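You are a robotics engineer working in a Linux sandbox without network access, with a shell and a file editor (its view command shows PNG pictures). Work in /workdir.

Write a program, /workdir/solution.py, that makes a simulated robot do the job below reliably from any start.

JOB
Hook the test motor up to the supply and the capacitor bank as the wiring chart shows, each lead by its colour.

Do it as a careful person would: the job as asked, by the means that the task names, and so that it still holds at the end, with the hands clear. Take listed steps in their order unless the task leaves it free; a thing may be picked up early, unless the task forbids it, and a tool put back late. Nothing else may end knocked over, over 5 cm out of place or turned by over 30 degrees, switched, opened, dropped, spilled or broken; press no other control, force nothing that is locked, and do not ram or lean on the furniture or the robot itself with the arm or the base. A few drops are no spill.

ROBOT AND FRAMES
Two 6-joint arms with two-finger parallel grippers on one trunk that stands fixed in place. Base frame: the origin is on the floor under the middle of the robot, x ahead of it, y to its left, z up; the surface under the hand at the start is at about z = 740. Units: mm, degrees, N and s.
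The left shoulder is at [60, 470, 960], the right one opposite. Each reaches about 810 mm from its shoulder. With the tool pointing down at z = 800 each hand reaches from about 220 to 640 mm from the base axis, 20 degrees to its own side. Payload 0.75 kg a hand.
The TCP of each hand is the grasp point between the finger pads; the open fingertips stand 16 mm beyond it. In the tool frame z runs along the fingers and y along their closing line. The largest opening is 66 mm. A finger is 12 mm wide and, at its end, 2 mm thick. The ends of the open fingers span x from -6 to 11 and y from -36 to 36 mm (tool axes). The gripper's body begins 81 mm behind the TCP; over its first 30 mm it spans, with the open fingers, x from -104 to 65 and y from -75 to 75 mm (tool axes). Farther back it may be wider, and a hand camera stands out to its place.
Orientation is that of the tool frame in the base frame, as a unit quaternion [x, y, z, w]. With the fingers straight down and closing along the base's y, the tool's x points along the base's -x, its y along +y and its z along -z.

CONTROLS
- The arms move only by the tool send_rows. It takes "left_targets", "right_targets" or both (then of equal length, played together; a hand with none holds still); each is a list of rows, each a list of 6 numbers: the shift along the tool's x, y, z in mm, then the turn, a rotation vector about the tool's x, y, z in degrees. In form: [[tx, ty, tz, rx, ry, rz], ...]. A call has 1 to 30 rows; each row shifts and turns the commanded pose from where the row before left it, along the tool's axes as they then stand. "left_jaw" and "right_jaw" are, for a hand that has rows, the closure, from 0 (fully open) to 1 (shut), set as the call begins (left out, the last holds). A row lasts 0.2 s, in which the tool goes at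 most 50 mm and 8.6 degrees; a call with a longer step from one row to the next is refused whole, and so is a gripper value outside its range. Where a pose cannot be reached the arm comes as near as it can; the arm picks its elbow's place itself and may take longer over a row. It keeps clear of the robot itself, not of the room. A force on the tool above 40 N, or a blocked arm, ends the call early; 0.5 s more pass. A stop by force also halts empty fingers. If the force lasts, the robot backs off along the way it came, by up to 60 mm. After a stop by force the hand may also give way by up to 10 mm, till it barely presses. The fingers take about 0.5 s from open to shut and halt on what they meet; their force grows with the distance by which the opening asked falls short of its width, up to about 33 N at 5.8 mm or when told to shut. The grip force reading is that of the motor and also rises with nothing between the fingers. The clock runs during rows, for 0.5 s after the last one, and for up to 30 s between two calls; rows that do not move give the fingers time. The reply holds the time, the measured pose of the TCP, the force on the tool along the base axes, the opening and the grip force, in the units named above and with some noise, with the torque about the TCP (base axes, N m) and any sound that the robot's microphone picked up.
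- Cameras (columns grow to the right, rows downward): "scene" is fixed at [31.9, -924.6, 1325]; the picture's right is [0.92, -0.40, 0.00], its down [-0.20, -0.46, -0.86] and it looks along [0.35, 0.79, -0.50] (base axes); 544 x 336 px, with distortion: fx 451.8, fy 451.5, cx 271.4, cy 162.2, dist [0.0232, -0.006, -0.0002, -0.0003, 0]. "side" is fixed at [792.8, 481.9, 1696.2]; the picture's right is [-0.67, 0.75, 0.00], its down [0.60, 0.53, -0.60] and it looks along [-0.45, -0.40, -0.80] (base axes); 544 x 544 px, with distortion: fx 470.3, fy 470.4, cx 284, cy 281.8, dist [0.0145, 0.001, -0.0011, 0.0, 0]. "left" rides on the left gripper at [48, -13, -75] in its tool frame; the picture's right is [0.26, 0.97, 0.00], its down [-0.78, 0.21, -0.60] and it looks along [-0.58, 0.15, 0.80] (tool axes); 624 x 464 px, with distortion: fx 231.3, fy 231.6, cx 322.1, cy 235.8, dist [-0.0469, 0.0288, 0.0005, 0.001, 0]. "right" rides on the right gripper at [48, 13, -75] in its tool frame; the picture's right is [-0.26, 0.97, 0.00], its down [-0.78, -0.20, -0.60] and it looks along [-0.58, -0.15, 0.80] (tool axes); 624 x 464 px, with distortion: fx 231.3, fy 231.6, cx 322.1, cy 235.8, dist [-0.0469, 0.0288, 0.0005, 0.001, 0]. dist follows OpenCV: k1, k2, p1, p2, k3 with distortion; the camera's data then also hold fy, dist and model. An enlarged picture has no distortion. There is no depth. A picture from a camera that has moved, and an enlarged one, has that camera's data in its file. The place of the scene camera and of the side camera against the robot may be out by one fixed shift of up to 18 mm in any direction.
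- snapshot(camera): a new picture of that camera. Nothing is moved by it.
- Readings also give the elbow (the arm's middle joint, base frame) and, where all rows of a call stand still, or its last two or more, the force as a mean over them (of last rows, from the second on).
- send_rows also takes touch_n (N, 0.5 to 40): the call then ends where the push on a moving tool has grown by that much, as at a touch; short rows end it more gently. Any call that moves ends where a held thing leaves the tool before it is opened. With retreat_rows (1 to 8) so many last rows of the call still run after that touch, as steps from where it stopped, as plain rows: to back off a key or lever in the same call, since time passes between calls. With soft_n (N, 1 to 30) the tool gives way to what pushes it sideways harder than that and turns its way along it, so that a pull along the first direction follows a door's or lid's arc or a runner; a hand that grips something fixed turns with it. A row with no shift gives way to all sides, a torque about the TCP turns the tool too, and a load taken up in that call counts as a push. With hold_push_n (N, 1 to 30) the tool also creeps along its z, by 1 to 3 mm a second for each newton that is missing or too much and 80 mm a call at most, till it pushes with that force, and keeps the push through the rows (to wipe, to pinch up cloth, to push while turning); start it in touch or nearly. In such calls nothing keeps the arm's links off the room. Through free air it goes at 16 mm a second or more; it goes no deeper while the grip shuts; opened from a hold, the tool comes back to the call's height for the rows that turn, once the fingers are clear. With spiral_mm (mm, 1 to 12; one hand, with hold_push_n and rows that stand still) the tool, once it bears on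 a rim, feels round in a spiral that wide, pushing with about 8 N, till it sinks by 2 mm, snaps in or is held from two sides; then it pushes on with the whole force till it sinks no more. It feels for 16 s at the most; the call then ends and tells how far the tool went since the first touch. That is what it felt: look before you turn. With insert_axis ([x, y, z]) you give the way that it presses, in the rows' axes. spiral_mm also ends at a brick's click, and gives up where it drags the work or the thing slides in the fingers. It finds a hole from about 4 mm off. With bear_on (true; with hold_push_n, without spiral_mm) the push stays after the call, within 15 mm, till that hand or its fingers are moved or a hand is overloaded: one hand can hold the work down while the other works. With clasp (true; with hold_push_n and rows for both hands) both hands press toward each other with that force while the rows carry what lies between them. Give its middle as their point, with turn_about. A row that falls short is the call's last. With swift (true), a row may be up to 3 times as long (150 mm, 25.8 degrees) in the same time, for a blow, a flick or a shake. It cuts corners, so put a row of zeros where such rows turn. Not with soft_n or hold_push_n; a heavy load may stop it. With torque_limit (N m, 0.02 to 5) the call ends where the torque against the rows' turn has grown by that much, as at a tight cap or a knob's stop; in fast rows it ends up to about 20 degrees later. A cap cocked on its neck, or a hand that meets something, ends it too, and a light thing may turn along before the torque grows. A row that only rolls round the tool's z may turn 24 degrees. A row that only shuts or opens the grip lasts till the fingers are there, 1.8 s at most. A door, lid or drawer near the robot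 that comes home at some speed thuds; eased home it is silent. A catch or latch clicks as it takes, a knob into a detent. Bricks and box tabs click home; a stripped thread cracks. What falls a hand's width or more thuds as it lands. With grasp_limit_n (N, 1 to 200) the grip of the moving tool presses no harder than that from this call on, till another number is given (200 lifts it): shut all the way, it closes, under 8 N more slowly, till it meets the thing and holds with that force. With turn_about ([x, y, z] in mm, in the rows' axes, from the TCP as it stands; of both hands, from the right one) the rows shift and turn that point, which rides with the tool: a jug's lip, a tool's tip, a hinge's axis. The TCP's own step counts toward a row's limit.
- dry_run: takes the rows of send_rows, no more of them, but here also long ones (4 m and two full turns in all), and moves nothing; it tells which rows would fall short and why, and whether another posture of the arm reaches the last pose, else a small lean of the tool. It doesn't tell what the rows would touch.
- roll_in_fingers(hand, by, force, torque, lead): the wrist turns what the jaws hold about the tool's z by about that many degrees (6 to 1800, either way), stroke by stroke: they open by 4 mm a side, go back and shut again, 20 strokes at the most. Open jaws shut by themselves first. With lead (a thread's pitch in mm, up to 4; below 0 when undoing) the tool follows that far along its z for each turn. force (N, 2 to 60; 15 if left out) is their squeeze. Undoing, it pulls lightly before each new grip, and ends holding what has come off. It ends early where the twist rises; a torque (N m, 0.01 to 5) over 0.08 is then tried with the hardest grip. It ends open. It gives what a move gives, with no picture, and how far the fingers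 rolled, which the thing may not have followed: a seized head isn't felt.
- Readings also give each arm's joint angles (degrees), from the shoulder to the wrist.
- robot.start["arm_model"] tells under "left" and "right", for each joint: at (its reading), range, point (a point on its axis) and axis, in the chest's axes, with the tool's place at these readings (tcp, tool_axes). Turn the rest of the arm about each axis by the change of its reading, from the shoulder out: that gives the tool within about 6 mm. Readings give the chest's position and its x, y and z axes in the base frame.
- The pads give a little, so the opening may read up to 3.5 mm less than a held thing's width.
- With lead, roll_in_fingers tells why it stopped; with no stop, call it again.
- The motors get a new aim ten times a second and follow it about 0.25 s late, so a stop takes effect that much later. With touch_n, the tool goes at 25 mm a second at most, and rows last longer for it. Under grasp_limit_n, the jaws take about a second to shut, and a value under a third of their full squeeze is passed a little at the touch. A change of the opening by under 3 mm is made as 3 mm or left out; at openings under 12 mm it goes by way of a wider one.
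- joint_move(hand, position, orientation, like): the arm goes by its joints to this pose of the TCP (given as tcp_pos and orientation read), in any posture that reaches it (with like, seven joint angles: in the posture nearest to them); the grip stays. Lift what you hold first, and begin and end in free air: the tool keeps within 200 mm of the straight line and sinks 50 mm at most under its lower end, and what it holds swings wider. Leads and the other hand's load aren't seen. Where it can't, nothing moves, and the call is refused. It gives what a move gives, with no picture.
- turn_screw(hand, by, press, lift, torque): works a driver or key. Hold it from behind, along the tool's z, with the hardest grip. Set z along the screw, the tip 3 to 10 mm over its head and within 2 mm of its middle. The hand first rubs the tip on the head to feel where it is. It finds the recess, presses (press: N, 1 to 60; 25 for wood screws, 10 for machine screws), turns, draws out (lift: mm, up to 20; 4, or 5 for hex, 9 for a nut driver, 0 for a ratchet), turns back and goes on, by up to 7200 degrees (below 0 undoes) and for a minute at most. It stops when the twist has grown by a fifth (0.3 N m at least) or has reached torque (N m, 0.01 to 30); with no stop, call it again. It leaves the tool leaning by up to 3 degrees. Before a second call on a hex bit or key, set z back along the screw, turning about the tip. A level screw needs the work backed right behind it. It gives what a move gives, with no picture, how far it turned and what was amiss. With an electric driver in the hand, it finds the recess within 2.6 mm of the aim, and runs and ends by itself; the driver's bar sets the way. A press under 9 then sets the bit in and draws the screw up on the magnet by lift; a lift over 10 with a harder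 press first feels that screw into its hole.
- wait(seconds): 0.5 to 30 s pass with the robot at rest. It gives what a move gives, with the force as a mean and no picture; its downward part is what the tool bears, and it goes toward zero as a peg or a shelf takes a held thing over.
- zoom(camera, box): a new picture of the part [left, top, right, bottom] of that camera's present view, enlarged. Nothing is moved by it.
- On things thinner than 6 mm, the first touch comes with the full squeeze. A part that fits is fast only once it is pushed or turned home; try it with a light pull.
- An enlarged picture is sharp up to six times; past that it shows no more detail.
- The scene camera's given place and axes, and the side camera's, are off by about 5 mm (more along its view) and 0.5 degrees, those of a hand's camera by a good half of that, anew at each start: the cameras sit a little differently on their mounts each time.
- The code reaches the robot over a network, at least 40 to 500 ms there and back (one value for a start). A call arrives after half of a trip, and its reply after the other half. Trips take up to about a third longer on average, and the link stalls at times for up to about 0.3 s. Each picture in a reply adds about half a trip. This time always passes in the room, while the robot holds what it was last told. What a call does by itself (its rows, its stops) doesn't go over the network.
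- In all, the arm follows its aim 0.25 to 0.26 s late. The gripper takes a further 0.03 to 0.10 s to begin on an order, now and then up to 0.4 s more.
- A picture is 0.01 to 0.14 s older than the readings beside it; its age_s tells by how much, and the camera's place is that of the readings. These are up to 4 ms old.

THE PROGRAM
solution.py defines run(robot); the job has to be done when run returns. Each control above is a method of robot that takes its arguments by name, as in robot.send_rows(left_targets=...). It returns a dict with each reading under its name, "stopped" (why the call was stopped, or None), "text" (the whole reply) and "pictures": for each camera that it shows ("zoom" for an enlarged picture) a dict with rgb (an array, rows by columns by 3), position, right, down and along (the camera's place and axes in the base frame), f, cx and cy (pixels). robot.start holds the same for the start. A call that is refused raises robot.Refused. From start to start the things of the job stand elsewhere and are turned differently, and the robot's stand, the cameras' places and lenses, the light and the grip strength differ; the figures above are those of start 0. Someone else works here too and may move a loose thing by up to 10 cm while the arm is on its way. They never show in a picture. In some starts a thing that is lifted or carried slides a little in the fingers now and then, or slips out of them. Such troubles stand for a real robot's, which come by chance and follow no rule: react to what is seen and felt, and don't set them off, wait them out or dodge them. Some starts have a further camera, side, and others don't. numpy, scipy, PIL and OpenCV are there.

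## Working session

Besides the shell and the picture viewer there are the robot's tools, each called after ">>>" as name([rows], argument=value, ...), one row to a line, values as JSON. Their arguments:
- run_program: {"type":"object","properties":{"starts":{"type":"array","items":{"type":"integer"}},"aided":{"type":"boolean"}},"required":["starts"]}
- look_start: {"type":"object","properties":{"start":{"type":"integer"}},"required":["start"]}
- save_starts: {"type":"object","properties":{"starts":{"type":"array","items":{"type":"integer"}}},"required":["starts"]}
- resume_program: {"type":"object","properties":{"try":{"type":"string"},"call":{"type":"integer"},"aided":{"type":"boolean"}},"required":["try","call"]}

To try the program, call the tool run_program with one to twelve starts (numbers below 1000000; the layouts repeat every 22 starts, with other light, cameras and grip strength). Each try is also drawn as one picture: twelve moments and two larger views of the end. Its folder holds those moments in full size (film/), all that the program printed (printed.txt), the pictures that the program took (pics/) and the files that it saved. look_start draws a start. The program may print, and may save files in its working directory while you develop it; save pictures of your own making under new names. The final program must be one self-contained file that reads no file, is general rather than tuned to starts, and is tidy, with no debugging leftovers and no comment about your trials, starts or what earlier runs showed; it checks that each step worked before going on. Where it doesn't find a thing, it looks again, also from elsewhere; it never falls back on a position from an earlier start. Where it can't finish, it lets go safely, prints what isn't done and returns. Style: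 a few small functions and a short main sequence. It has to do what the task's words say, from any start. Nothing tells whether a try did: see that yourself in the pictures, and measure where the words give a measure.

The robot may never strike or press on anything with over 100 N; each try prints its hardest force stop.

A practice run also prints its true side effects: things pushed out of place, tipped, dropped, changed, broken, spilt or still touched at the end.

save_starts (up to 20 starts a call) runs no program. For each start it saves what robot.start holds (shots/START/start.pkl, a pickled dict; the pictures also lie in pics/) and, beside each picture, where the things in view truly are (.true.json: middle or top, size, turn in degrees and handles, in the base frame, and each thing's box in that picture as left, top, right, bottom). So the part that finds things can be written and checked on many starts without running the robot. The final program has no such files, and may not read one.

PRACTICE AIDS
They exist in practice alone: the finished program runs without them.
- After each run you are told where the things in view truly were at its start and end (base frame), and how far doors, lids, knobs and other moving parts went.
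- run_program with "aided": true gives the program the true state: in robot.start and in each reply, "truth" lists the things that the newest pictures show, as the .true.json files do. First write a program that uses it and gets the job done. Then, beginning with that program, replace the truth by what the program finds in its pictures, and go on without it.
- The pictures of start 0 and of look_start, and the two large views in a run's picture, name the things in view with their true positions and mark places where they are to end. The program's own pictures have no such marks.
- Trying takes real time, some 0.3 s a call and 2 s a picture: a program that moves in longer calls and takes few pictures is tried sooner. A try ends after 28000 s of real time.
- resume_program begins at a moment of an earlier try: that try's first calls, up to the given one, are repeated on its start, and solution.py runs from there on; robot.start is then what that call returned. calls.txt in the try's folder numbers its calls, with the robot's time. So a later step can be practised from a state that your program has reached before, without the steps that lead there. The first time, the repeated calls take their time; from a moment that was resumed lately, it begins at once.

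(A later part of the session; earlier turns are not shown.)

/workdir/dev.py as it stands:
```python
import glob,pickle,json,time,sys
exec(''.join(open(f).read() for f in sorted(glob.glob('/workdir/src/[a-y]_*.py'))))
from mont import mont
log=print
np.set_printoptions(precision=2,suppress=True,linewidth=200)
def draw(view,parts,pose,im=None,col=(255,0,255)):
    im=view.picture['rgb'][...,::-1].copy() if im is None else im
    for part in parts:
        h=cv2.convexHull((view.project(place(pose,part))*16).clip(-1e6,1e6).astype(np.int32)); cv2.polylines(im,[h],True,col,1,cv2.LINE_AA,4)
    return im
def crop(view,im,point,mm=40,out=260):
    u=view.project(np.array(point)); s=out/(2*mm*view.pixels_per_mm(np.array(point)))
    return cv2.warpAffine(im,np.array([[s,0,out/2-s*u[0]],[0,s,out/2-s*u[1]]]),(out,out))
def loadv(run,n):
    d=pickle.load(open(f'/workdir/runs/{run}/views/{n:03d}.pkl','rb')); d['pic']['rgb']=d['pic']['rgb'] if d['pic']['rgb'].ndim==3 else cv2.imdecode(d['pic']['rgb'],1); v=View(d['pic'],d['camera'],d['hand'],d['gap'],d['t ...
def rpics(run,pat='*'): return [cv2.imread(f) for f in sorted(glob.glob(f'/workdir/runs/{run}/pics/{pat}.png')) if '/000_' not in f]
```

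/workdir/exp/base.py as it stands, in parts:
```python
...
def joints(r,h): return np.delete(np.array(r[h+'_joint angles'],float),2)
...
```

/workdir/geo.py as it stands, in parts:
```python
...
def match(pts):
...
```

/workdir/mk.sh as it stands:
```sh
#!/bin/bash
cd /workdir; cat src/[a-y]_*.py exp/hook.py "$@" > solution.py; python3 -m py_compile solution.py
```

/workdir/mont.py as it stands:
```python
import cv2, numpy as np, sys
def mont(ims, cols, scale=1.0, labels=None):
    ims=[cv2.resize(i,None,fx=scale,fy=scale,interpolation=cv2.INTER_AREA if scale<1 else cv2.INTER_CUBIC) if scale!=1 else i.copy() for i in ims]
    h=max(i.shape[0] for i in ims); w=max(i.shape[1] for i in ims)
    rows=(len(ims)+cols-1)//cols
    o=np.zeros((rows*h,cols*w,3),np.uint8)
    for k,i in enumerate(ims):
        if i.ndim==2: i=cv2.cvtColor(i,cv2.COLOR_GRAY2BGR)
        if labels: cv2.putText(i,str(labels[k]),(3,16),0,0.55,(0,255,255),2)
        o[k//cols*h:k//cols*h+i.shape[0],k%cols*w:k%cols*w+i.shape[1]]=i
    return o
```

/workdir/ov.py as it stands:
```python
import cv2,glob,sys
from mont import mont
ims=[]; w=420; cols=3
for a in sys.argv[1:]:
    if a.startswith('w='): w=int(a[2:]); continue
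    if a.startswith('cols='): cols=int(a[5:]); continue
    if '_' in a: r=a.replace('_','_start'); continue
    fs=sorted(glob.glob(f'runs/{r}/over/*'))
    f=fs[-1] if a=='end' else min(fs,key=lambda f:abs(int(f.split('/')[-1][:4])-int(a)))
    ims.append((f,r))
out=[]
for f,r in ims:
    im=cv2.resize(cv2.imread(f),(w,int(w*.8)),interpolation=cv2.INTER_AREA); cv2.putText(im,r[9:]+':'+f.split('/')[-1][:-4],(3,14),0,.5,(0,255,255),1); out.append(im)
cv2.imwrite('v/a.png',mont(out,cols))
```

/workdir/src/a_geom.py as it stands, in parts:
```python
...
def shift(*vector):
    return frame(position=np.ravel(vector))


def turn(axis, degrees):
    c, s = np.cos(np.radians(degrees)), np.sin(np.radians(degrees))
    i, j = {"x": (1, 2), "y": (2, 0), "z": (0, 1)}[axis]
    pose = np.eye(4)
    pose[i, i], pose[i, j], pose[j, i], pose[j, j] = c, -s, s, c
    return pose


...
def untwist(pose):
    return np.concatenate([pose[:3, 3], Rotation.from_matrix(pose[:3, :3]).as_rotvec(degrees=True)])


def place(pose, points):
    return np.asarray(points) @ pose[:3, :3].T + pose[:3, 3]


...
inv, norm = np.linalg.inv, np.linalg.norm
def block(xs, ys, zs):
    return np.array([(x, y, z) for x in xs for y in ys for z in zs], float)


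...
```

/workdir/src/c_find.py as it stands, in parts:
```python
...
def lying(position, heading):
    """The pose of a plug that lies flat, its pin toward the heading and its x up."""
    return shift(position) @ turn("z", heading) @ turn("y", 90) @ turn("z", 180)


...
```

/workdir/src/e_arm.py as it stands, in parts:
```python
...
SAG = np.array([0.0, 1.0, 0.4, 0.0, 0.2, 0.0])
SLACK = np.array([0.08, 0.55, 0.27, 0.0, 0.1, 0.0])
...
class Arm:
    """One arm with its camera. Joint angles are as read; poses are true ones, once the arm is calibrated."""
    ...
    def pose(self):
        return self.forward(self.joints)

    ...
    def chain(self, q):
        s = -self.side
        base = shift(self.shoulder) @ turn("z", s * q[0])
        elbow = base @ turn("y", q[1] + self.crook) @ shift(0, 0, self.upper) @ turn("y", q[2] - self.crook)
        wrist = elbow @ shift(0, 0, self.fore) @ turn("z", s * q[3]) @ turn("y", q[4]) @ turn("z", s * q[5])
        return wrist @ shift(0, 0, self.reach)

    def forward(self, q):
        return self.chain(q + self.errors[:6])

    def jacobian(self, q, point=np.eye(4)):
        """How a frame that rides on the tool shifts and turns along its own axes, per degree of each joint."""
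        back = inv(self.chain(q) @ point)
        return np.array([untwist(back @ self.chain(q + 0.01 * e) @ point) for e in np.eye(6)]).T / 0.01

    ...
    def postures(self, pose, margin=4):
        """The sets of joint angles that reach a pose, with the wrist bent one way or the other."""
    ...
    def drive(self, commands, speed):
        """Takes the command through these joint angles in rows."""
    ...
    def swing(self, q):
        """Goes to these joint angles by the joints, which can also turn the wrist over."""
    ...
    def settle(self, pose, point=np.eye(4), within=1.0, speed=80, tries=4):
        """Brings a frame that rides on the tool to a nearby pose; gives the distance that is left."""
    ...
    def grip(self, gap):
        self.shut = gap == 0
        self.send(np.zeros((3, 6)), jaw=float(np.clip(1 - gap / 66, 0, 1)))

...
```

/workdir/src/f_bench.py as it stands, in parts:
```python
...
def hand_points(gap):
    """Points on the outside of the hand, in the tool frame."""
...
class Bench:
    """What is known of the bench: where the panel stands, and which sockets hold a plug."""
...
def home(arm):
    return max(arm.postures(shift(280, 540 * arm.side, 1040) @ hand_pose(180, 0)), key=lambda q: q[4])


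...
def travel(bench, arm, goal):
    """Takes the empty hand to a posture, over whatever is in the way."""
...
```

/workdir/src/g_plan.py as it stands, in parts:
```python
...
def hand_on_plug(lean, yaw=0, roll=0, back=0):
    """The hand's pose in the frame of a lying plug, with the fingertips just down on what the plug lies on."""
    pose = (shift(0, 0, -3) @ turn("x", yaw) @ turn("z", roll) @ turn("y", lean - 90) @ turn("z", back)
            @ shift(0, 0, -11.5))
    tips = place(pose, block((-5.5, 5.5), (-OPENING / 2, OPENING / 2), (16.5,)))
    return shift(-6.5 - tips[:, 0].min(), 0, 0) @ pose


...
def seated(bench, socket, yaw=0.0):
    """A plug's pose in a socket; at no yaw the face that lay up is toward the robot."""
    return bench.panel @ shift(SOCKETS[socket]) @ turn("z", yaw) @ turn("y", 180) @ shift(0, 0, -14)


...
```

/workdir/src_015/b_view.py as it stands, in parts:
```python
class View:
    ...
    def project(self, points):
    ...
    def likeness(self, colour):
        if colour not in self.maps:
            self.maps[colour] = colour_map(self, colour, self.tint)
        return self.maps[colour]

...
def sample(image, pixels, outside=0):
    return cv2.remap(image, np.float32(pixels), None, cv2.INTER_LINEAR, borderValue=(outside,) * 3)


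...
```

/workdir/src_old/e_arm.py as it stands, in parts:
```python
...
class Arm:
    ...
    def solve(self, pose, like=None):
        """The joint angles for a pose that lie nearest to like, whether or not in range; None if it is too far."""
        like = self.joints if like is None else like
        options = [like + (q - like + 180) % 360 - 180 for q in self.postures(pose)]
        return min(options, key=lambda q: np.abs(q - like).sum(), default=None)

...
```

View /workdir/v/a.png

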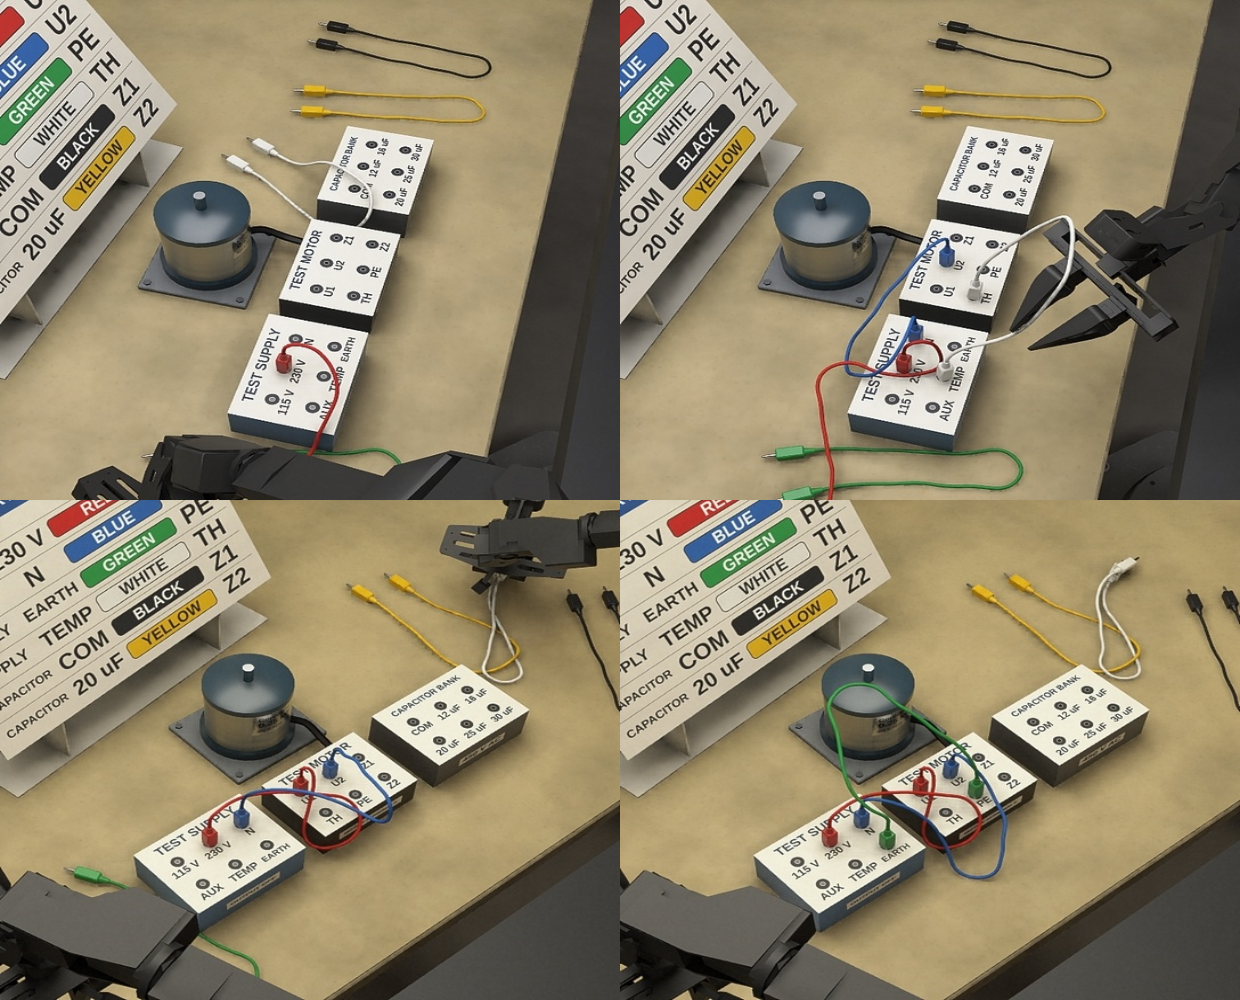

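```bash
cd /workdir
grep -B1 "hover [0-9]* None" runs/016_start22/log.txt runs/016_start30/log.txt runs/016_start27/log.txt -h | grep lying | cut -c1-130; python3 - <<'E'
from dev import *
ims=[]
for r,n in (('016_start22',224),('016_start30',238),('016_start30',209),('016_start27',123),('016_start22',244+12)):
    v=loadv(r,n); L=v.d['loc']; print(v.d['caller'],[k for k in L]); im=v.picture['rgb'][...,::-1]
    c={224:'black',238:'black',209:'white',123:'red'}.get(n,'green')
    ims+=[cv2.resize(im,(250,186))]
    ims+=[cv2.resize(np.uint8(v.likeness(c)*255),(250,186))]
cv2.imwrite('v/a.png',mont(ims[::2]+ims[1::2],5))
E
```

```text
    lying black [224] [ 430.5 -331.2  747.8] -85.82 tilt -0.1 score 0.7 [1.  0.9 1. ] 0.04 0.04
    lying black [237] [ 429.4 -325.6  748. ] -85.6 tilt -0.01 score 0.95 [0.6 0.3 0.4] 0.56 0.56
    lying white [209] [ 604.  -344.1  760.9] -88.16 tilt -0.34 score 1.15 [0.2 0.4 0.3] 0.92 0.01
    lying white [226] [ 603.1 -341.7  763.4] -88.01 tilt -0.46 score 1.17 [0.2 0.4 0.2] 0.94 0.01
    lying black [238] [ 474.6 -398.1  748.2] -32.5 tilt -0.13 score 0.7 [1.  1.  0.8] 0.05 0.05
    lying black [259] [ 498.8 -360.2  748.6] -32.45 tilt -0.21 score 0.7 [1.  1.  0.8] 0.07 0.07
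    lying black [266] [ 499.1 -360.2  748.2] -32.51 tilt -0.02 score 0.7 [1.  1.  0.8] 0.05 0.05
    lying red [123] [518.6 370.6 770.5] 34.93 tilt 0.2 score 0.7 [0.1 0.3 0.4] 0.6 0.01
    lying white [197] [424.9 110.2 795.7] 22.82 tilt 1.18 score 0.7 [0.3 0.2 0.3] 0.84 0.0
loose_view []
loose_view []
loose_view []
loose_view []
measure_held ['colour', 'held']
```

View /workdir/v/a.png

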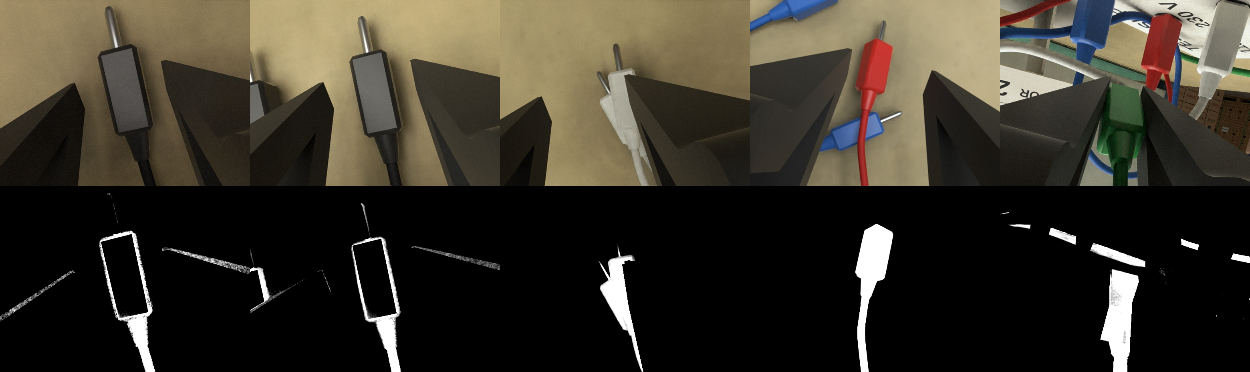

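```bash
cd /workdir && cat > t29.py <<'E'
from dev import *
import re
def bright_of(view):
    table=view.tint; red, blue = view.tones[..., 0] - table[0], view.tones[..., 1] - table[1]
    bench = (np.abs(red) < 0.06) & (np.abs(blue) < 0.1)
    return red,blue,view.tones[..., 2] - np.median(view.tones[..., 2][bench] if bench.mean() > 0.03 else view.tones[..., 2])
seen=set()
for r in ['016_start22','016_start30','016_start27','016_start35']:
  out={'black':[],'white':[]}
  for l in open(f'runs/{r}/log.txt'):
    m=re.match(r'    lying (black|white) \[(.*?)\] \[(.*?)\] (\S+) tilt (\S+) score (\S+) \[(.*?)\]',l)
    if not m: continue
    sh=np.array(m[7].split(),float); c=m[1]
    if sh@(0.6,.15,.25)<.62: continue
    P=lying(np.array(m[3].split(),float),float(m[4]))@turn('y',float(m[5]))
    for n in eval('['+m[2]+']'):
        if (r,n) in seen: continue
        seen.add((r,n)); v=loadv(r,n); R,B,L=bright_of(v)
        f=lambda im,pts: np.median(sample(im,v.project(place(P,pts))[None]))
        top=block((6.5,),(-3,0,3),(-9,0,9)); boot=block((0,),(-1,0,1),(-17,-20,-23))
        out[c].append((f(L,top),f(B,top),f(R,top),f(L,boot),f(B,boot),f(R,boot)))
  for c in out:
    if out[c]: A=np.array(out[c]); print(r,c,len(A),'min',A.min(0),'med',np.median(A,0),'max',A.max(0))
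E
python3 t29.py
```

```text
016_start22 black 9 min [-0.99  0.24 -0.09 -1.13  0.24 -0.09] med [-0.49  0.29 -0.08 -0.8   0.28 -0.08] max [ 0.    0.3  -0.06 -0.67  0.29 -0.05]
016_start22 white 16 min [ 0.39  0.25 -0.1  -0.67  0.01 -0.1 ] med [ 0.43  0.27 -0.09  0.32  0.26 -0.09] max [ 0.58  0.29 -0.08  0.43  0.28 -0.01]
016_start30 black 12 min [-1.07  0.11 -0.07 -1.14  0.23 -0.07] med [-0.34  0.25 -0.06 -1.    0.24 -0.05] max [-0.09  0.25 -0.04 -0.55  0.25 -0.05]
016_start30 white 8 min [ 0.37  0.21 -0.08  0.19  0.2  -0.08] med [ 0.39  0.24 -0.07  0.3   0.21 -0.06] max [ 0.74  0.28 -0.06  0.45  0.24 -0.05]
016_start27 white 12 min [ 0.38  0.25 -0.08  0.14  0.24 -0.08] med [ 0.46  0.25 -0.08  0.32  0.24 -0.08] max [ 0.57  0.27 -0.08  0.45  0.25 -0.07]
016_start35 white 4 min [-0.02  0.22 -0.09 -0.8   0.01 -0.09] med [ 0.27  0.33 -0.09  0.27  0.32 -0.09] max [ 0.52  0.33 -0.05  0.52  0.33  0.  ]
```

```bash
cd /workdir && cat > exp/e7.py <<'E'
def platform_gap(pose,gap=12):
    p=place(pose,hand_points(gap)); d=np.maximum(p[:,0]-172,p[:,2]-832); return d.min(),hand_points(gap)[d.argmin()]
def fine(arm,pose,point):
    q=arm.joints.copy(); free=[0,3,4,5]; W=np.array([1,1,1,.3,.3,.3])
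    for _ in range(2):
        J=arm.jacobian(q+arm.errors[:6],point)[:,free]*W[:,None]; m=untwist(inv(arm.forward(q)@point)@pose)*W
        q[free]+=np.linalg.solve(J.T@J+.01*np.eye(4),J.T@m)
    way=q-arm.joints; c=arm.command+way+np.where(way*(arm.command+SAG-arm.joints)<0,np.sign(way)*2*SLACK,0)*(np.abs(way)>.03); c[1:3]=(arm.joints-SAG)[1:3]
    j=arm.joints; arm.drive([c],speed=30); log('  fine',(untwist(inv(pose)@arm.pose@point)).round(1).tolist(),'want',way.round(2).tolist(),'got',(arm.joints-j).round(2).tolist(),'lag',(arm.joints-arm.command).round(2).tolist())
def run(robot):
    bench=Bench({n:Arm(robot,n) for n in('left','right')}); bench.panel=shift(347,-46,788); R=bench.arms['left'].robot
    for a in bench.arms.values(): a.swing(home(a))
    for name,socket in (('left','PE'),('right','Z2')):
        arm=bench.arms[name]; arm.grip(12)
        for lean in (35,20):
            held=inv(hand_on_plug(lean)); tip=held@shift(0,0,28); goal=shift(30,0,60)@seated(bench,socket,0)
            q=arm.postures(goal@inv(held))[lean==20]; travel(bench,arm,q); arm.settle(goal,held)
            for dz,yaw in ((60,0),(105,0),(105,40*arm.side)):
                P=[arm.chain(arm.command)]+[shift(40-4*k,0,-dz)@goal@turn('z',yaw)@inv(held) for k in range(29)]
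                r=R.r.dry_run(**{name+'_targets':[untwist(inv(a)@b).tolist() for a,b in zip(P,P[1:])]})
                log(name,lean,dz,yaw,r['text'][:420]); log('   model',[round(platform_gap(p)[0]) for p in P[1:]],platform_gap(P[-1])[1])
            base=arm.pose@tip
            for d in ((0,0,0),(2,0,0),(2,0,0),(0,2,0),(0,0,3),(0,0,6),(0,0,0),(-2,0,0),(-2,0,3),(-2,-2,3),(0,0,0)):
                fine(arm,base@shift(d),tip)
        travel(bench,arm,home(arm))
E
./mk.sh exp/e7.py
```

```text
(no output)
```

>>> run_program(starts=[22])

```text
start 22: the program ran to its end; ended at 130 s after 85 calls; force stops 0; side effects: none; picture: runs/017_start22/film.png
truly, at the start (base frame, mm): red test lead middle [278.0, 359.0, 745.0]; red test plug middle [412.0, 359.0, 747.0], turned -103.0 degrees; red test plug middle [404.0, 315.0, 746.0], turned -98.0 degrees; blue test lead middle [292.0, 400.0, 744.0]; blue test plug middle [383.0, 487.0, 746.0], turned -65.0 degrees; blue test plug middle [423.0, 453.0, 746.0], turned -62.0 degrees; green test lead middle [340.0, 243.0, 743.0]; green test plug middle [472.0, 218.0, 746.0], turned -111.0 degrees; green test plug middle [456.0, 176.0, 746.0], turned -111.0 degrees; white test lead middle [422.0, -354.0, 744.0]; white test plug middle [546.0, -297.0, 746.0], turned -74.0 degrees; white test plug middle [551.0, -339.0, 746.0], turned -80.0 degrees; black test lead middle [455.0, -414.0, 744.0]; black test plug middle [586.0, -439.0, 746.0], turned -110.0 degrees; black test plug middle [571.0, -482.0, 746.0], turned -111.0 degrees; yellow test lead middle [341.0, -353.0, 745.0]
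truly, at the end (base frame, mm): red test lead middle [278.0, 359.0, 745.0]; red test plug middle [412.0, 359.0, 747.0], turned -103.0 degrees; red test plug middle [404.0, 315.0, 746.0], turned -98.0 degrees; blue test lead middle [292.0, 400.0, 744.0]; blue test plug middle [383.0, 487.0, 746.0], turned -65.0 degrees; blue test plug middle [423.0, 453.0, 746.0], turned -62.0 degrees; green test lead middle [340.0, 243.0, 743.0]; green test plug middle [472.0, 218.0, 746.0], turned -111.0 degrees; green test plug middle [456.0, 176.0, 746.0], turned -111.0 degrees; white test lead middle [422.0, -354.0, 744.0]; white test plug middle [546.0, -297.0, 746.0], turned -74.0 degrees; white test plug middle [551.0, -339.0, 746.0], turned -80.0 degrees; black test lead middle [455.0, -414.0, 744.0]; black test plug middle [586.0, -439.0, 746.0], turned -110.0 degrees; black test plug middle [571.0, -482.0, 746.0], turned -111.0 degrees; yellow test lead middle [341.0, -353.0, 745.0]
```

```bash
cd /workdir && cut -c1-330 runs/017_start22/log.txt | head -42
```

```text
left 35 60 0 left hand would fall short: row 23, 24, 25, 26, 27, 28, 29 (row 23: the arm would meet the robot's body; short by 4.0 mm and 0.0 degrees; no clear posture reaches the last pose from here; it does with the tool turned by [-12.0, 21.0, -18.0] degrees about the base axes)
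   model [51, 51, 51, 50, 46, 42, 38, 34, 34, 34, 34, 32, 28, 24, 20, 16, 12, 8, 4, 0, -4, -8, -12, -15, -15, -15, -15, -15, -19] [ 64. -26. -80.]
left 35 105 0 left hand would fall short: row 11, 12, 13, 14, 15, 16, 17, 18, 19, 20, 21, 22, 23, 24, 25, 26, 27, 28, 29 (row 11: the arm would meet the robot's body; short by 4.0 mm and 0.0 degrees; no clear posture reaches the last pose from here)
   model [23, 23, 23, 23, 21, 17, 13, 9, 6, 6, 6, 6, 6, 6, 6, 2, -2, -6, -10, -11, -11, -11, -12, -16, -20, -24, -28, -32, -36] [  64.  -26. -100.]
left 35 105 40 left hand would fall short: row 19, 20, 21, 22, 23, 24, 25, 26, 27, 28, 29 (row 19: the arm would meet the robot's body; short by 5.0 mm and 0.0 degrees; no clear posture reaches the last pose from here; it does with the tool turned by [4.0, 24.0, -17.0] degrees about the base axes)
   model [37, 33, 29, 25, 23, 23, 23, 23, 23, 20, 16, 12, 8, 6, 6, 6, 4, 0, -4, -8, -12, -16, -20, -22, -22, -22, -22, -22, -23] [ 25. -75. -78.]
  fine [-0.0, -0.2, -0.5, 0.3, -0.0, -0.2] want [0.0, 0.0, 0.0, 0.0, 0.0, 0.0] got [0.01, -0.04, -0.01, -0.02, 0.02, 0.26] lag [-0.07, 0.96, 0.39, -0.02, 0.12, 0.26]
  fine [-1.8, 1.4, 0.3, -0.2, 0.0, -0.2] want [0.17, 0.0, 0.0, 0.25, 0.19, -0.3] got [0.0, 0.03, 0.07, 0.15, 0.25, -0.3] lag [-0.24, 1.03, 0.47, -0.12, 0.18, 0.26]
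  fine [-0.1, 0.2, -0.1, -0.1, 0.0, -0.1] want [0.22, 0.0, 0.0, -0.13, -0.03, 0.19] got [0.2, -0.03, -0.01, -0.04, -0.02, 0.1] lag [-0.27, 0.97, 0.39, -0.03, 0.4, 0.17]
  fine [2.2, -0.6, 0.8, -0.6, 0.1, 0.2] want [-0.22, 0.0, 0.0, 0.09, 0.15, -0.19] got [-0.02, -0.06, 0.22, 0.1, -0.05, -0.46] lag [0.09, 0.94, 0.62, -0.02, -0.0, -0.11]
  fine [0.1, 0.1, 0.0, 0.2, 0.8, 0.2] want [-0.46, 0.0, 0.0, 0.47, -1.02, 0.15] got [-0.42, -0.01, 0.09, 0.37, -1.01, 0.27] lag [0.12, 0.99, 0.49, -0.13, 0.2, 0.02]
  fine [-0.1, 0.0, -0.3, 0.6, 1.7, 0.2] want [-0.31, 0.0, 0.0, 0.9, -0.69, -0.53] got [-0.3, -0.04, 0.07, 0.82, -0.68, -0.17] lag [0.13, 0.96, 0.47, -0.2, 0.21, 0.37]
  fine [-1.2, 2.0, 1.1, -0.2, 0.3, 0.0] want [0.57, 0.0, 0.0, -1.76, 1.21, 0.72] got [0.29, -0.05, 0.01, -1.2, 1.19, 0.11] lag [-0.31, 0.95, 0.41, 0.36, -0.0, -0.24]
  fine [-0.0, 0.1, -1.1, 0.3, -0.4, 0.1] want [0.02, 0.0, 0.0, -0.51, -0.33, 0.42] got [0.11, 0.01, -0.04, -0.78, -0.05, 0.68] lag [-0.22, 1.01, 0.36, 0.09, 0.48, 0.03]
  fine [1.2, -2.2, -1.2, 0.6, 0.6, 0.7] want [-0.39, 0.0, 0.0, 1.23, -0.9, -0.83] got [-0.14, -0.0, 0.0, 0.75, -1.01, -0.49] lag [0.19, 1.0, 0.4, -0.38, 0.37, 0.37]
  fine [0.2, 0.5, -0.5, 0.6, 0.9, 0.6] want [-0.25, 0.0, 0.0, 0.33, -0.37, -0.24] got [-0.2, -0.06, 0.08, 0.24, -0.22, -0.13] lag [0.24, 0.94, 0.48, -0.47, 0.51, 0.48]
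  fine [-1.4, 1.1, 1.8, -0.1, 0.5, 0.4] want [0.45, 0.0, 0.0, -0.56, 1.14, 0.37] got [0.13, -0.03, 0.13, -0.14, 0.7, -0.23] lag [-0.24, 0.97, 0.53, -0.05, -0.13, -0.12]
left 20 60 0 left hand would fall short: row 17, 18, 19, 20, 21, 22, 23, 24, 25, 26, 27, 28, 29 (row 17: the arm would meet the robot's body; short by 5.0 mm and 0.0 degrees; no clear posture reaches the last pose from here)
   model [15, 15, 15, 11, 7, 5, 5, 5, 5, 5, 5, 5, 4, 0, -4, -5, -5, -5, -5, -5, -5, -6, -10, -14, -18, -22, -26, -30, -34] [  64.  -26. -100.]
left 20 105 0 left hand would fall short: row 1, 2, 3, 4, 5, 6, 7, 8, 9, 10, 11, 12, 13, 14, 15, 16, 17, 18, 19, 20, 21, 22, 23, 24, 25, 26, 27, 28, 29 (row 1: the arm would meet the robot's body; short by 39.0 mm and 1.0 degrees; no clear posture reaches the last pose from here)
   model [-19, -19, -19, -19, -21, -25, -29, -30, -30, -30, -30, -30, -30, -30, -33, -37, -40, -40, -40, -40, -40, -40, -40, -40, -44, -48, -50, -50, -50] [  32.  -32. -140.]
left 20 105 40 left hand would fall short: row 8, 9, 10, 11, 12, 13, 14, 15, 16, 17, 18, 19, 20, 21, 22, 23, 24, 25, 26, 27, 28, 29 (row 8: the arm would meet the robot's body; short by 7.0 mm and 0.0 degrees; no clear posture reaches the last pose from here)
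   model [2, -2, -6, -10, -14, -18, -19, -19, -19, -19, -19, -20, -24, -28, -30, -30, -30, -30, -30, -31, -35, -39, -40, -40, -40, -40, -42, -46, -50] [  25.  -75. -111.]
  fine [0.3, -0.9, -0.1, 0.5, 0.1, -0.0] want [0.0, 0.0, 0.0, 0.0, 0.0, 0.0] got [0.01, -0.05, -0.0, 0.05, 0.19, 0.44] lag [0.07, 0.95, 0.4, 0.05, 0.29, 0.44]
  fine [-1.5, 0.3, -0.8, 0.3, -0.1, -0.3] want [0.19, 0.0, 0.0, 0.24, -0.35, -0.52] got [0.07, 0.02, -0.06, 0.07, -0.47, -0.2] lag [-0.21, 1.02, 0.34, -0.12, 0.17, 0.75]
  fine [-0.5, 0.2, 0.1, -0.0, 0.2, -0.2] want [0.12, 0.0, 0.0, 0.22, 0.09, -0.38] got [0.06, -0.01, 0.01, 0.24, 0.12, -0.35] lag [-0.27, 0.99, 0.41, -0.1, 0.21, 0.78]
  fine [1.7, -1.0, 0.8, -0.1, 0.2, -0.1] want [-0.17, 0.0, 0.0, 0.1, -0.21, -0.2] got [0.01, -0.03, 0.21, -0.01, 0.02, 0.04] lag [0.07, 0.97, 0.61, -0.22, 0.43, 1.02]
  fine [0.4, 1.8, 0.4, -0.4, 1.0, -0.1] want [-0.32, 0.0, 0.0, 0.25, 0.88, -0.07] got [-0.31, -0.01, 0.02, 0.59, 0.57, -0.51] lag [0.08, 0.99, 0.42, 0.12, -0.07, 0.59]
  fine [0.0, -0.7, 0.0, 0.1, 1.8, 0.5] want [-0.2, 0.0, 0.0, 0.34, 0.95, 0.16] got [-0.22, -0.05, 0.06, 0.27, 1.23, 0.1] lag [0.07, 0.95, 0.46, 0.05, 0.21, 0.53]
  fine [-0.6, -0.1, 2.1, 0.2, 0.4, 0.3] want [0.36, 0.0, 0.0, -1.27, -1.44, 0.6] got [0.23, 0.04, 0.17, -1.23, -0.98, 0.8] lag [-0.23, 1.04, 0.57, 0.08, 0.67, 0.73]
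  fine [0.2, 1.2, -0.0, -0.0, -0.3, 0.1] want [-0.04, 0.0, 0.0, -0.56, -0.28, 0.12] got [-0.01, -0.02, 0.05, -0.43, -0.53, 0.01] lag [-0.04, 0.98, 0.45, 0.21, 0.42, 0.62]
  fine [-0.1, -0.4, -1.2, 0.2, 0.2, 0.6] want [-0.2, 0.0, 0.0, 0.51, 0.91, -0.11] got [-0.13, -0.0, 0.05, 0.11, 0.79, -0.01] lag [0.19, 1.0, 0.45, -0.2, 0.1, 0.71]
  fine [-0.2, 1.8, 0.7, 0.2, 0.7, 0.6] want [-0.06, 0.0, 0.0, 0.06, 0.56, 0.13] got [-0.12, -0.01, 0.06, 0.39, 0.37, -0.08] lag [0.13, 0.99, 0.46, 0.13, -0.08, 0.51]
  fine [-1.2, 0.2, 0.9, 0.1, -0.0, 0.4] want [0.46, 0.0, 0.0, -0.64, -1.11, 0.4] got [0.26, -0.01, -0.02, -0.44, -0.79, 0.13] lag [-0.23, 0.99, 0.38, 0.32, 0.43, 0.24]
right 35 60 0 right hand would fall short: row 23, 24, 25, 26, 27, 28, 29 (row 23: the arm would meet the robot's body; short by 5.0 mm and 0.0 degrees; no clear posture reaches the last pose from here; it does with the tool turned by [0.0, 30.0, 0.0] degrees about the base axes)
   model [51, 51, 51, 50, 46, 42, 38, 34, 34, 34, 34, 32, 28, 24, 20, 16, 12, 8, 4, 0, -4, -8, -12, -15, -15, -15, -15, -15, -19] [ 64. -26. -80.]
right 35 105 0 right hand would fall short: row 9, 10, 11, 12, 13, 14, 15, 16, 17, 18, 19, 20, 21, 22, 23, 24, 25, 26, 27, 28, 29 (row 9: the arm would meet the robot's body; short by 4.0 mm and 0.0 degrees; no clear posture reaches the last pose from here)
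   model [23, 23, 23, 23, 21, 17, 13, 9, 6, 6, 6, 6, 6, 6, 6, 2, -2, -6, -10, -11, -11, -11, -12, -16, -20, -24, -28, -32, -36] [  64.  -26. -100.]
right 35 105 -40 right hand would fall short: row 18, 19, 20, 21, 22, 23, 24, 25, 26, 27, 28, 29 (row 18: the arm would meet the robot's body; short by 6.0 mm and 0.0 degrees; no clear posture reaches the last pose from here)
   model [37, 33, 29, 25, 23, 23, 23, 23, 23, 20, 16, 12, 8, 6, 6, 6, 4, 0, -4, -8, -12, -16, -20, -22, -22, -22, -22, -22, -23] [ 25.  75. -78.]
  fine [-0.4, -0.3, -0.4, 0.3, -0.1, -0.1] want [0.0, 0.0, 0.0, 0.0, 0.0, 0.0] got [0.0, 0.03, -0.09, 0.01, 0.19, -0.38] lag [0.08, 1.03, 0.31, 0.01, 0.29, -0.38]
  fine [0.1, 1.1, -0.7, 0.2, -0.2, -0.2] want [0.3, 0.0, 0.0, 0.37, 0.19, 0.27] got [0.4, -0.01, 0.01, 0.01, 0.18, 0.32] lag [0.03, 0.99, 0.41, -0.35, 0.08, -0.33]
```

```bash
cd /workdir; ls; wc -l src/*; cat mk.sh; cat src/a_geom.py src/b_view.py
```

```text
U2.pkl
__pycache__
brief.sh
cal.pkl
col.py
dev.py
exp
fing.py
geo.py
lay.py
mk.sh
mock.py
mont.py
obs.pkl
ortho.py
ov.py
pics
plugs.pkl
runs
shots
show.py
solution.py
src
src_015
src_old
start0
t1.py
t10.py
t11.py
t12.py
t13.py
t14.py
t15.py
t16.py
t17.py
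t18.py
t19.py
t2.py
t20.py
t21.py
t22.py
t23.py
t24.py
t25.py
t26.py
t27.py
t28.py
t29.py
t3.py
t4.py
t5.py
t6.py
t7.py
t8.py
t9.py
v
   82 src/a_geom.py
  153 src/b_view.py
   89 src/c_find.py
   51 src/d_panel.py
  186 src/e_arm.py
  169 src/f_bench.py
  140 src/g_plan.py
   79 src/h_search.py
  142 src/i_act.py
   71 src/j_main.py
 1162 total
#!/bin/bash
cd /workdir; cat src/[a-y]_*.py exp/hook.py "$@" > solution.py; python3 -m py_compile solution.py
from itertools import groupby, product
from types import SimpleNamespace

import cv2
import numpy as np
from scipy import ndimage
from scipy.optimize import least_squares
from scipy.spatial.transform import Rotation

UP = np.array([0.0, 0.0, 1.0])
TABLE_Z = 740.0
RANDOM = np.random.default_rng(0)


class Setback(Exception):
    """A step did not work out and has to be begun again."""


def frame(rotation=np.eye(3), position=(0, 0, 0)):
    pose = np.eye(4)
    pose[:3, :3], pose[:3, 3] = rotation, position
    return pose


def shift(*vector):
    return frame(position=np.ravel(vector))


def turn(axis, degrees):
    c, s = np.cos(np.radians(degrees)), np.sin(np.radians(degrees))
    i, j = {"x": (1, 2), "y": (2, 0), "z": (0, 1)}[axis]
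    pose = np.eye(4)
    pose[i, i], pose[i, j], pose[j, i], pose[j, j] = c, -s, s, c
    return pose


def twist(six):
    """The pose for a shift (mm) and a rotation vector (degrees)."""
    return frame(cv2.Rodrigues(np.radians(np.array(six[3:], float)))[0], six[:3])


def untwist(pose):
    return np.concatenate([pose[:3, 3], Rotation.from_matrix(pose[:3, :3]).as_rotvec(degrees=True)])


def place(pose, points):
    return np.asarray(points) @ pose[:3, :3].T + pose[:3, 3]


def wrap(degrees):
    return (degrees + 180) % 360 - 180


def azimuth(vector):
    return np.degrees(np.arctan2(vector[1], vector[0]))


inv, norm = np.linalg.inv, np.linalg.norm


def block(xs, ys, zs):
    return np.array([(x, y, z) for x in xs for y in ys for z in zs], float)


def ring(radius, z, corners=16):
    a = np.linspace(0, 2 * np.pi, corners, endpoint=False)
    return np.c_[radius * np.cos(a), radius * np.sin(a), np.full(corners, z)]


# A plug's frame lies in the middle of its body, with z along the pin.
BODY = np.vstack([block((-6.5, 6.5), (-5.2, 5.2), (-12.7, 12.7)), block((-5.2, 5.2), (-6.5, 6.5), (-12.7, 12.7)),
                  block((-5.2, 5.2), (-5.2, 5.2), (-14, 14))])
PIN = np.vstack([ring(1.55, 14), ring(1.55, 26), ring(1, 28)])
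BOOT = np.vstack([ring(4.5, -14), ring(2.7, -24)])
PLUG = [BODY, PIN, BOOT]


def finger(gap, side):
    """One finger as convex pieces in the tool frame."""
    tip = np.vstack([block((6.5, -6), (0, 2), (17,)), block((14, -13), (0, 17), (-20,))])
    root = np.vstack([tip[4:], block((20, -15), (3, 33), (-30,)), block((20, -22), (6, 40), (-45, -68))])
    return [(part + (0, gap / 2, 0)) * (1, side, 1) for part in (tip, root)]


class View:
    """A picture with its camera's pose, as the arm's readings have it."""

    def __init__(self, picture, camera=None, hand=None, gap=None, tint=None):
        self.picture, self.hand, self.gap, self.tint, self.maps = picture, hand, gap, tint, {}
        self.camera = camera_pose(picture) if camera is None else camera
        self.size = np.array(picture["rgb"].shape[1::-1])
        logs = np.log(cv2.GaussianBlur(picture["rgb"].astype(np.float32), (0, 0), 0.8) + 6)
        self.tones = logs @ np.float32([[1, -0.5, 1 / 3], [-1, -0.5, 1 / 3], [0, 1, 1 / 3]])
        self.hidden = np.zeros(logs.shape[:2], np.float32)
        if hand is not None:
            self.hide(finger(gap, 1) + finger(gap, -1), [hand])

    def project(self, points):
        local = (points - self.camera[:3, 3]) @ self.camera[:3, :3]
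        depth = np.maximum(local[..., 2], 1)
        x, y = local[..., 0] / depth, local[..., 1] / depth
        p = self.picture
        if "dist" in p:
            k1, k2, p1, p2, _ = p["dist"]
            r = np.minimum(x * x + y * y, 4)
            gain = 1 + k1 * r + k2 * r * r
            x, y = x * gain + 2 * p1 * x * y + p2 * (r + 2 * x * x), y * gain + p1 * (r + 2 * y * y) + 2 * p2 * x * y
        return np.stack([p["f"] * x + p["cx"], p.get("fy", p["f"]) * y + p["cy"]], -1)

    def cover(self, parts):
        """The pixels that these convex pieces cover."""
        mask = np.zeros(self.size[::-1], np.float32)
        for part in parts:
            corners = self.project(part).clip(-2e4, 2e4).astype(np.int32)
            cv2.fillConvexPoly(mask, cv2.convexHull(corners), 1)
        return mask

    def hide(self, parts, poses):
        """Leaves out of all searches what a shape covers at these poses."""
        self.hidden = np.maximum(self.hidden, self.cover([place(pose, part) for pose in poses for part in parts]))

    def likeness(self, colour):
        if colour not in self.maps:
            self.maps[colour] = colour_map(self, colour, self.tint)
        return self.maps[colour]

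    def pixels_per_mm(self, point):
        return self.picture["f"] / max((point - self.camera[:3, 3]) @ self.camera[:3, 2], 1)


def camera_pose(picture):
    axes = np.c_[picture["right"], picture["down"], picture["along"]]
    return frame(Rotation.from_matrix(axes).as_matrix(), picture["position"])


def sample(image, pixels, outside=0):
    return cv2.remap(image, np.float32(pixels), None, cv2.INTER_LINEAR, borderValue=(outside,) * 3)


def outline(view, parts, pose, spacing):
    """Points on the visible silhouette of convex pieces, their outward normals in the picture, and their pieces."""
    hulls = [view.project(place(pose, part)).astype(np.float32) for part in parts]
    order = [cv2.convexHull(hull, returnPoints=False)[:, 0] for hull in hulls]
    points, normals, pieces = [], [], []
    for k, (part, hull, ring_order) in enumerate(zip(parts, hulls, order)):
        corners, flat = part[np.r_[ring_order, ring_order[0]]], hull[np.r_[ring_order, ring_order[0]]]
        steps = np.diff(flat, axis=0)
        run = np.r_[0, np.cumsum(norm(steps, axis=1))]
        if run[-1] < 4:
            continue
        at = np.linspace(0, run[-1], int(np.clip(run[-1] / spacing, 8, 120)), endpoint=False) + 0.01
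        edge = np.searchsorted(run, at) - 1
        share = ((at - run[edge]) / (run[edge + 1] - run[edge]))[:, None]
        pixels = flat[edge] + share * steps[edge]
        free = np.ones(len(at), bool)
        for j, other in enumerate(hulls):
            if j != k and np.all(other.min(0) < flat.max(0) + 2) and np.all(other.max(0) > flat.min(0) - 2):
                free &= [cv2.pointPolygonTest(other[order[j]], (float(u), float(v)), True) < -1.5 for u, v in pixels]
        points.append((corners[edge] + share * (corners[edge + 1] - corners[edge]))[free])
        normals.append((steps[edge][:, ::-1] * (1, -1) / norm(steps[edge], axis=1)[:, None])[free])
        pieces.append(np.full(free.sum(), k))
    if not points:
        return np.zeros((0, 3)), np.zeros((0, 2)), np.zeros(0, int)
    return np.vstack(points), np.vstack(normals), np.concatenate(pieces)


def find_edges(view, points, normals, pieces, reach, strength):
    """For each outline point the best edge within reach (pixels) along its normal; NaN where there is none."""
    offsets = np.arange(-np.ceil(reach) - 3, np.ceil(reach) + 3.1, 0.5)
    pixels = view.project(points)
    lines = pixels[:, None] + offsets[:, None] * normals[:, None]
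    score = strength(view, lines, pieces)
    usable = ndimage.maximum_filter1d(sample(view.hidden, lines, 1), 11, axis=1) < 0.1
    peak = (score >= ndimage.maximum_filter1d(score, 5, axis=1)) & usable & (np.abs(offsets) <= reach)
    best = np.argmax(score * peak * (1 - 0.4 * (offsets / reach) ** 2), axis=1).clip(1, len(offsets) - 2)
    before, top, after = (score[np.arange(len(best)), best + k] for k in (-1, 0, 1))
    offset = offsets[best] + 0.25 * (after - before) / np.maximum(2 * top - before - after, 1e-6)
    found = peak[np.arange(len(best)), best] & (top > 1)
    return np.where(found, (pixels * normals).sum(1) + offset, np.nan), usable[:, len(offsets) // 2]


def fit_shape(views, parts, guess, spread, strength, reaches, start=None):
    """Moves a shape onto the edges in the views.

    The pose may leave the guess by about spread (mm and degrees, in the shape's axes); reaches are the search
    widths of the rounds in mm. Gives the pose, and for each piece the share of its visible outline on an edge.
    """
    spread = np.array(spread, float)
    x = np.zeros(6) if start is None else untwist(inv(guess) @ start) / spread
    for reach in reaches:
        pose, seen = guess @ twist(x * spread), []
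        for view in views:
            scale = np.median([view.pixels_per_mm(place(pose, part).mean(0)) for part in parts])
            points, normals, pieces = outline(view, parts, pose, max(scale, 2))
            if len(points):
                width = max(reach * scale, 2)
                goal, visible = find_edges(view, place(pose, points), normals, pieces, width, strength)
                seen.append((view, points[visible], normals[visible], goal[visible], pieces[visible], width))
        if not seen:
            return pose, np.zeros(len(parts))

        def misses(x):
            pose = guess @ twist(x * spread)
            return np.concatenate([((view.project(place(pose, points)) * normals).sum(1) - goal) / width
                                   for view, points, normals, goal, _, width in seen])

        for _ in range(5):
            miss = misses(x)
            good = np.isfinite(miss)
            slope = np.array([misses(x + 0.01 * e) - miss for e in np.eye(6)]).T[good] / 0.01
            weighted = slope.T * 3 / (1 + (miss[good] / 0.4) ** 2)
            x = x - np.linalg.solve(weighted @ slope + np.eye(6), weighted @ miss[good] + x)
    hit, pieces = np.abs(misses(x)) < 0.6, np.concatenate([s[4] for s in seen])
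    shares = np.bincount(pieces, hit, len(parts)) / np.maximum(np.bincount(pieces, minlength=len(parts)), 8)
    return guess @ twist(x * spread), shares


def dark_edge(view, lines, pieces=None):
    """Edge strength for things that are darker than what surrounds them."""
    bright = np.exp(sample(view.tones, lines)[..., 2])
    return ndimage.gaussian_filter1d(bright, 1.5, axis=1, order=1) / (bright.max(1, keepdims=True) * 0.01)


def plug_edge(colour):
    """Edge strength for a plug: its colour ends at the rim of body and boot, and the pin's rim is dark."""
    if colour == "black":
        return dark_edge

    def strength(view, lines, pieces):
        change = norm(ndimage.gaussian_filter1d(sample(view.tones, lines), 1.5, axis=1, order=1) * (1, 1, 0.4), axis=2)
        likeness = ndimage.uniform_filter1d(sample(view.likeness(colour), lines), 5, axis=1)
        inside = np.maximum(np.roll(likeness, 5, axis=1), 0.7 if colour == "white" else 0.1)
        rim = np.minimum(change, 0.02 + change / 4) * (0.1 + inside * (1 - np.roll(likeness, -5, axis=1))) / 0.006
        return np.where(pieces[:, None] == 1, dark_edge(view, lines), rim)
    return strength
```

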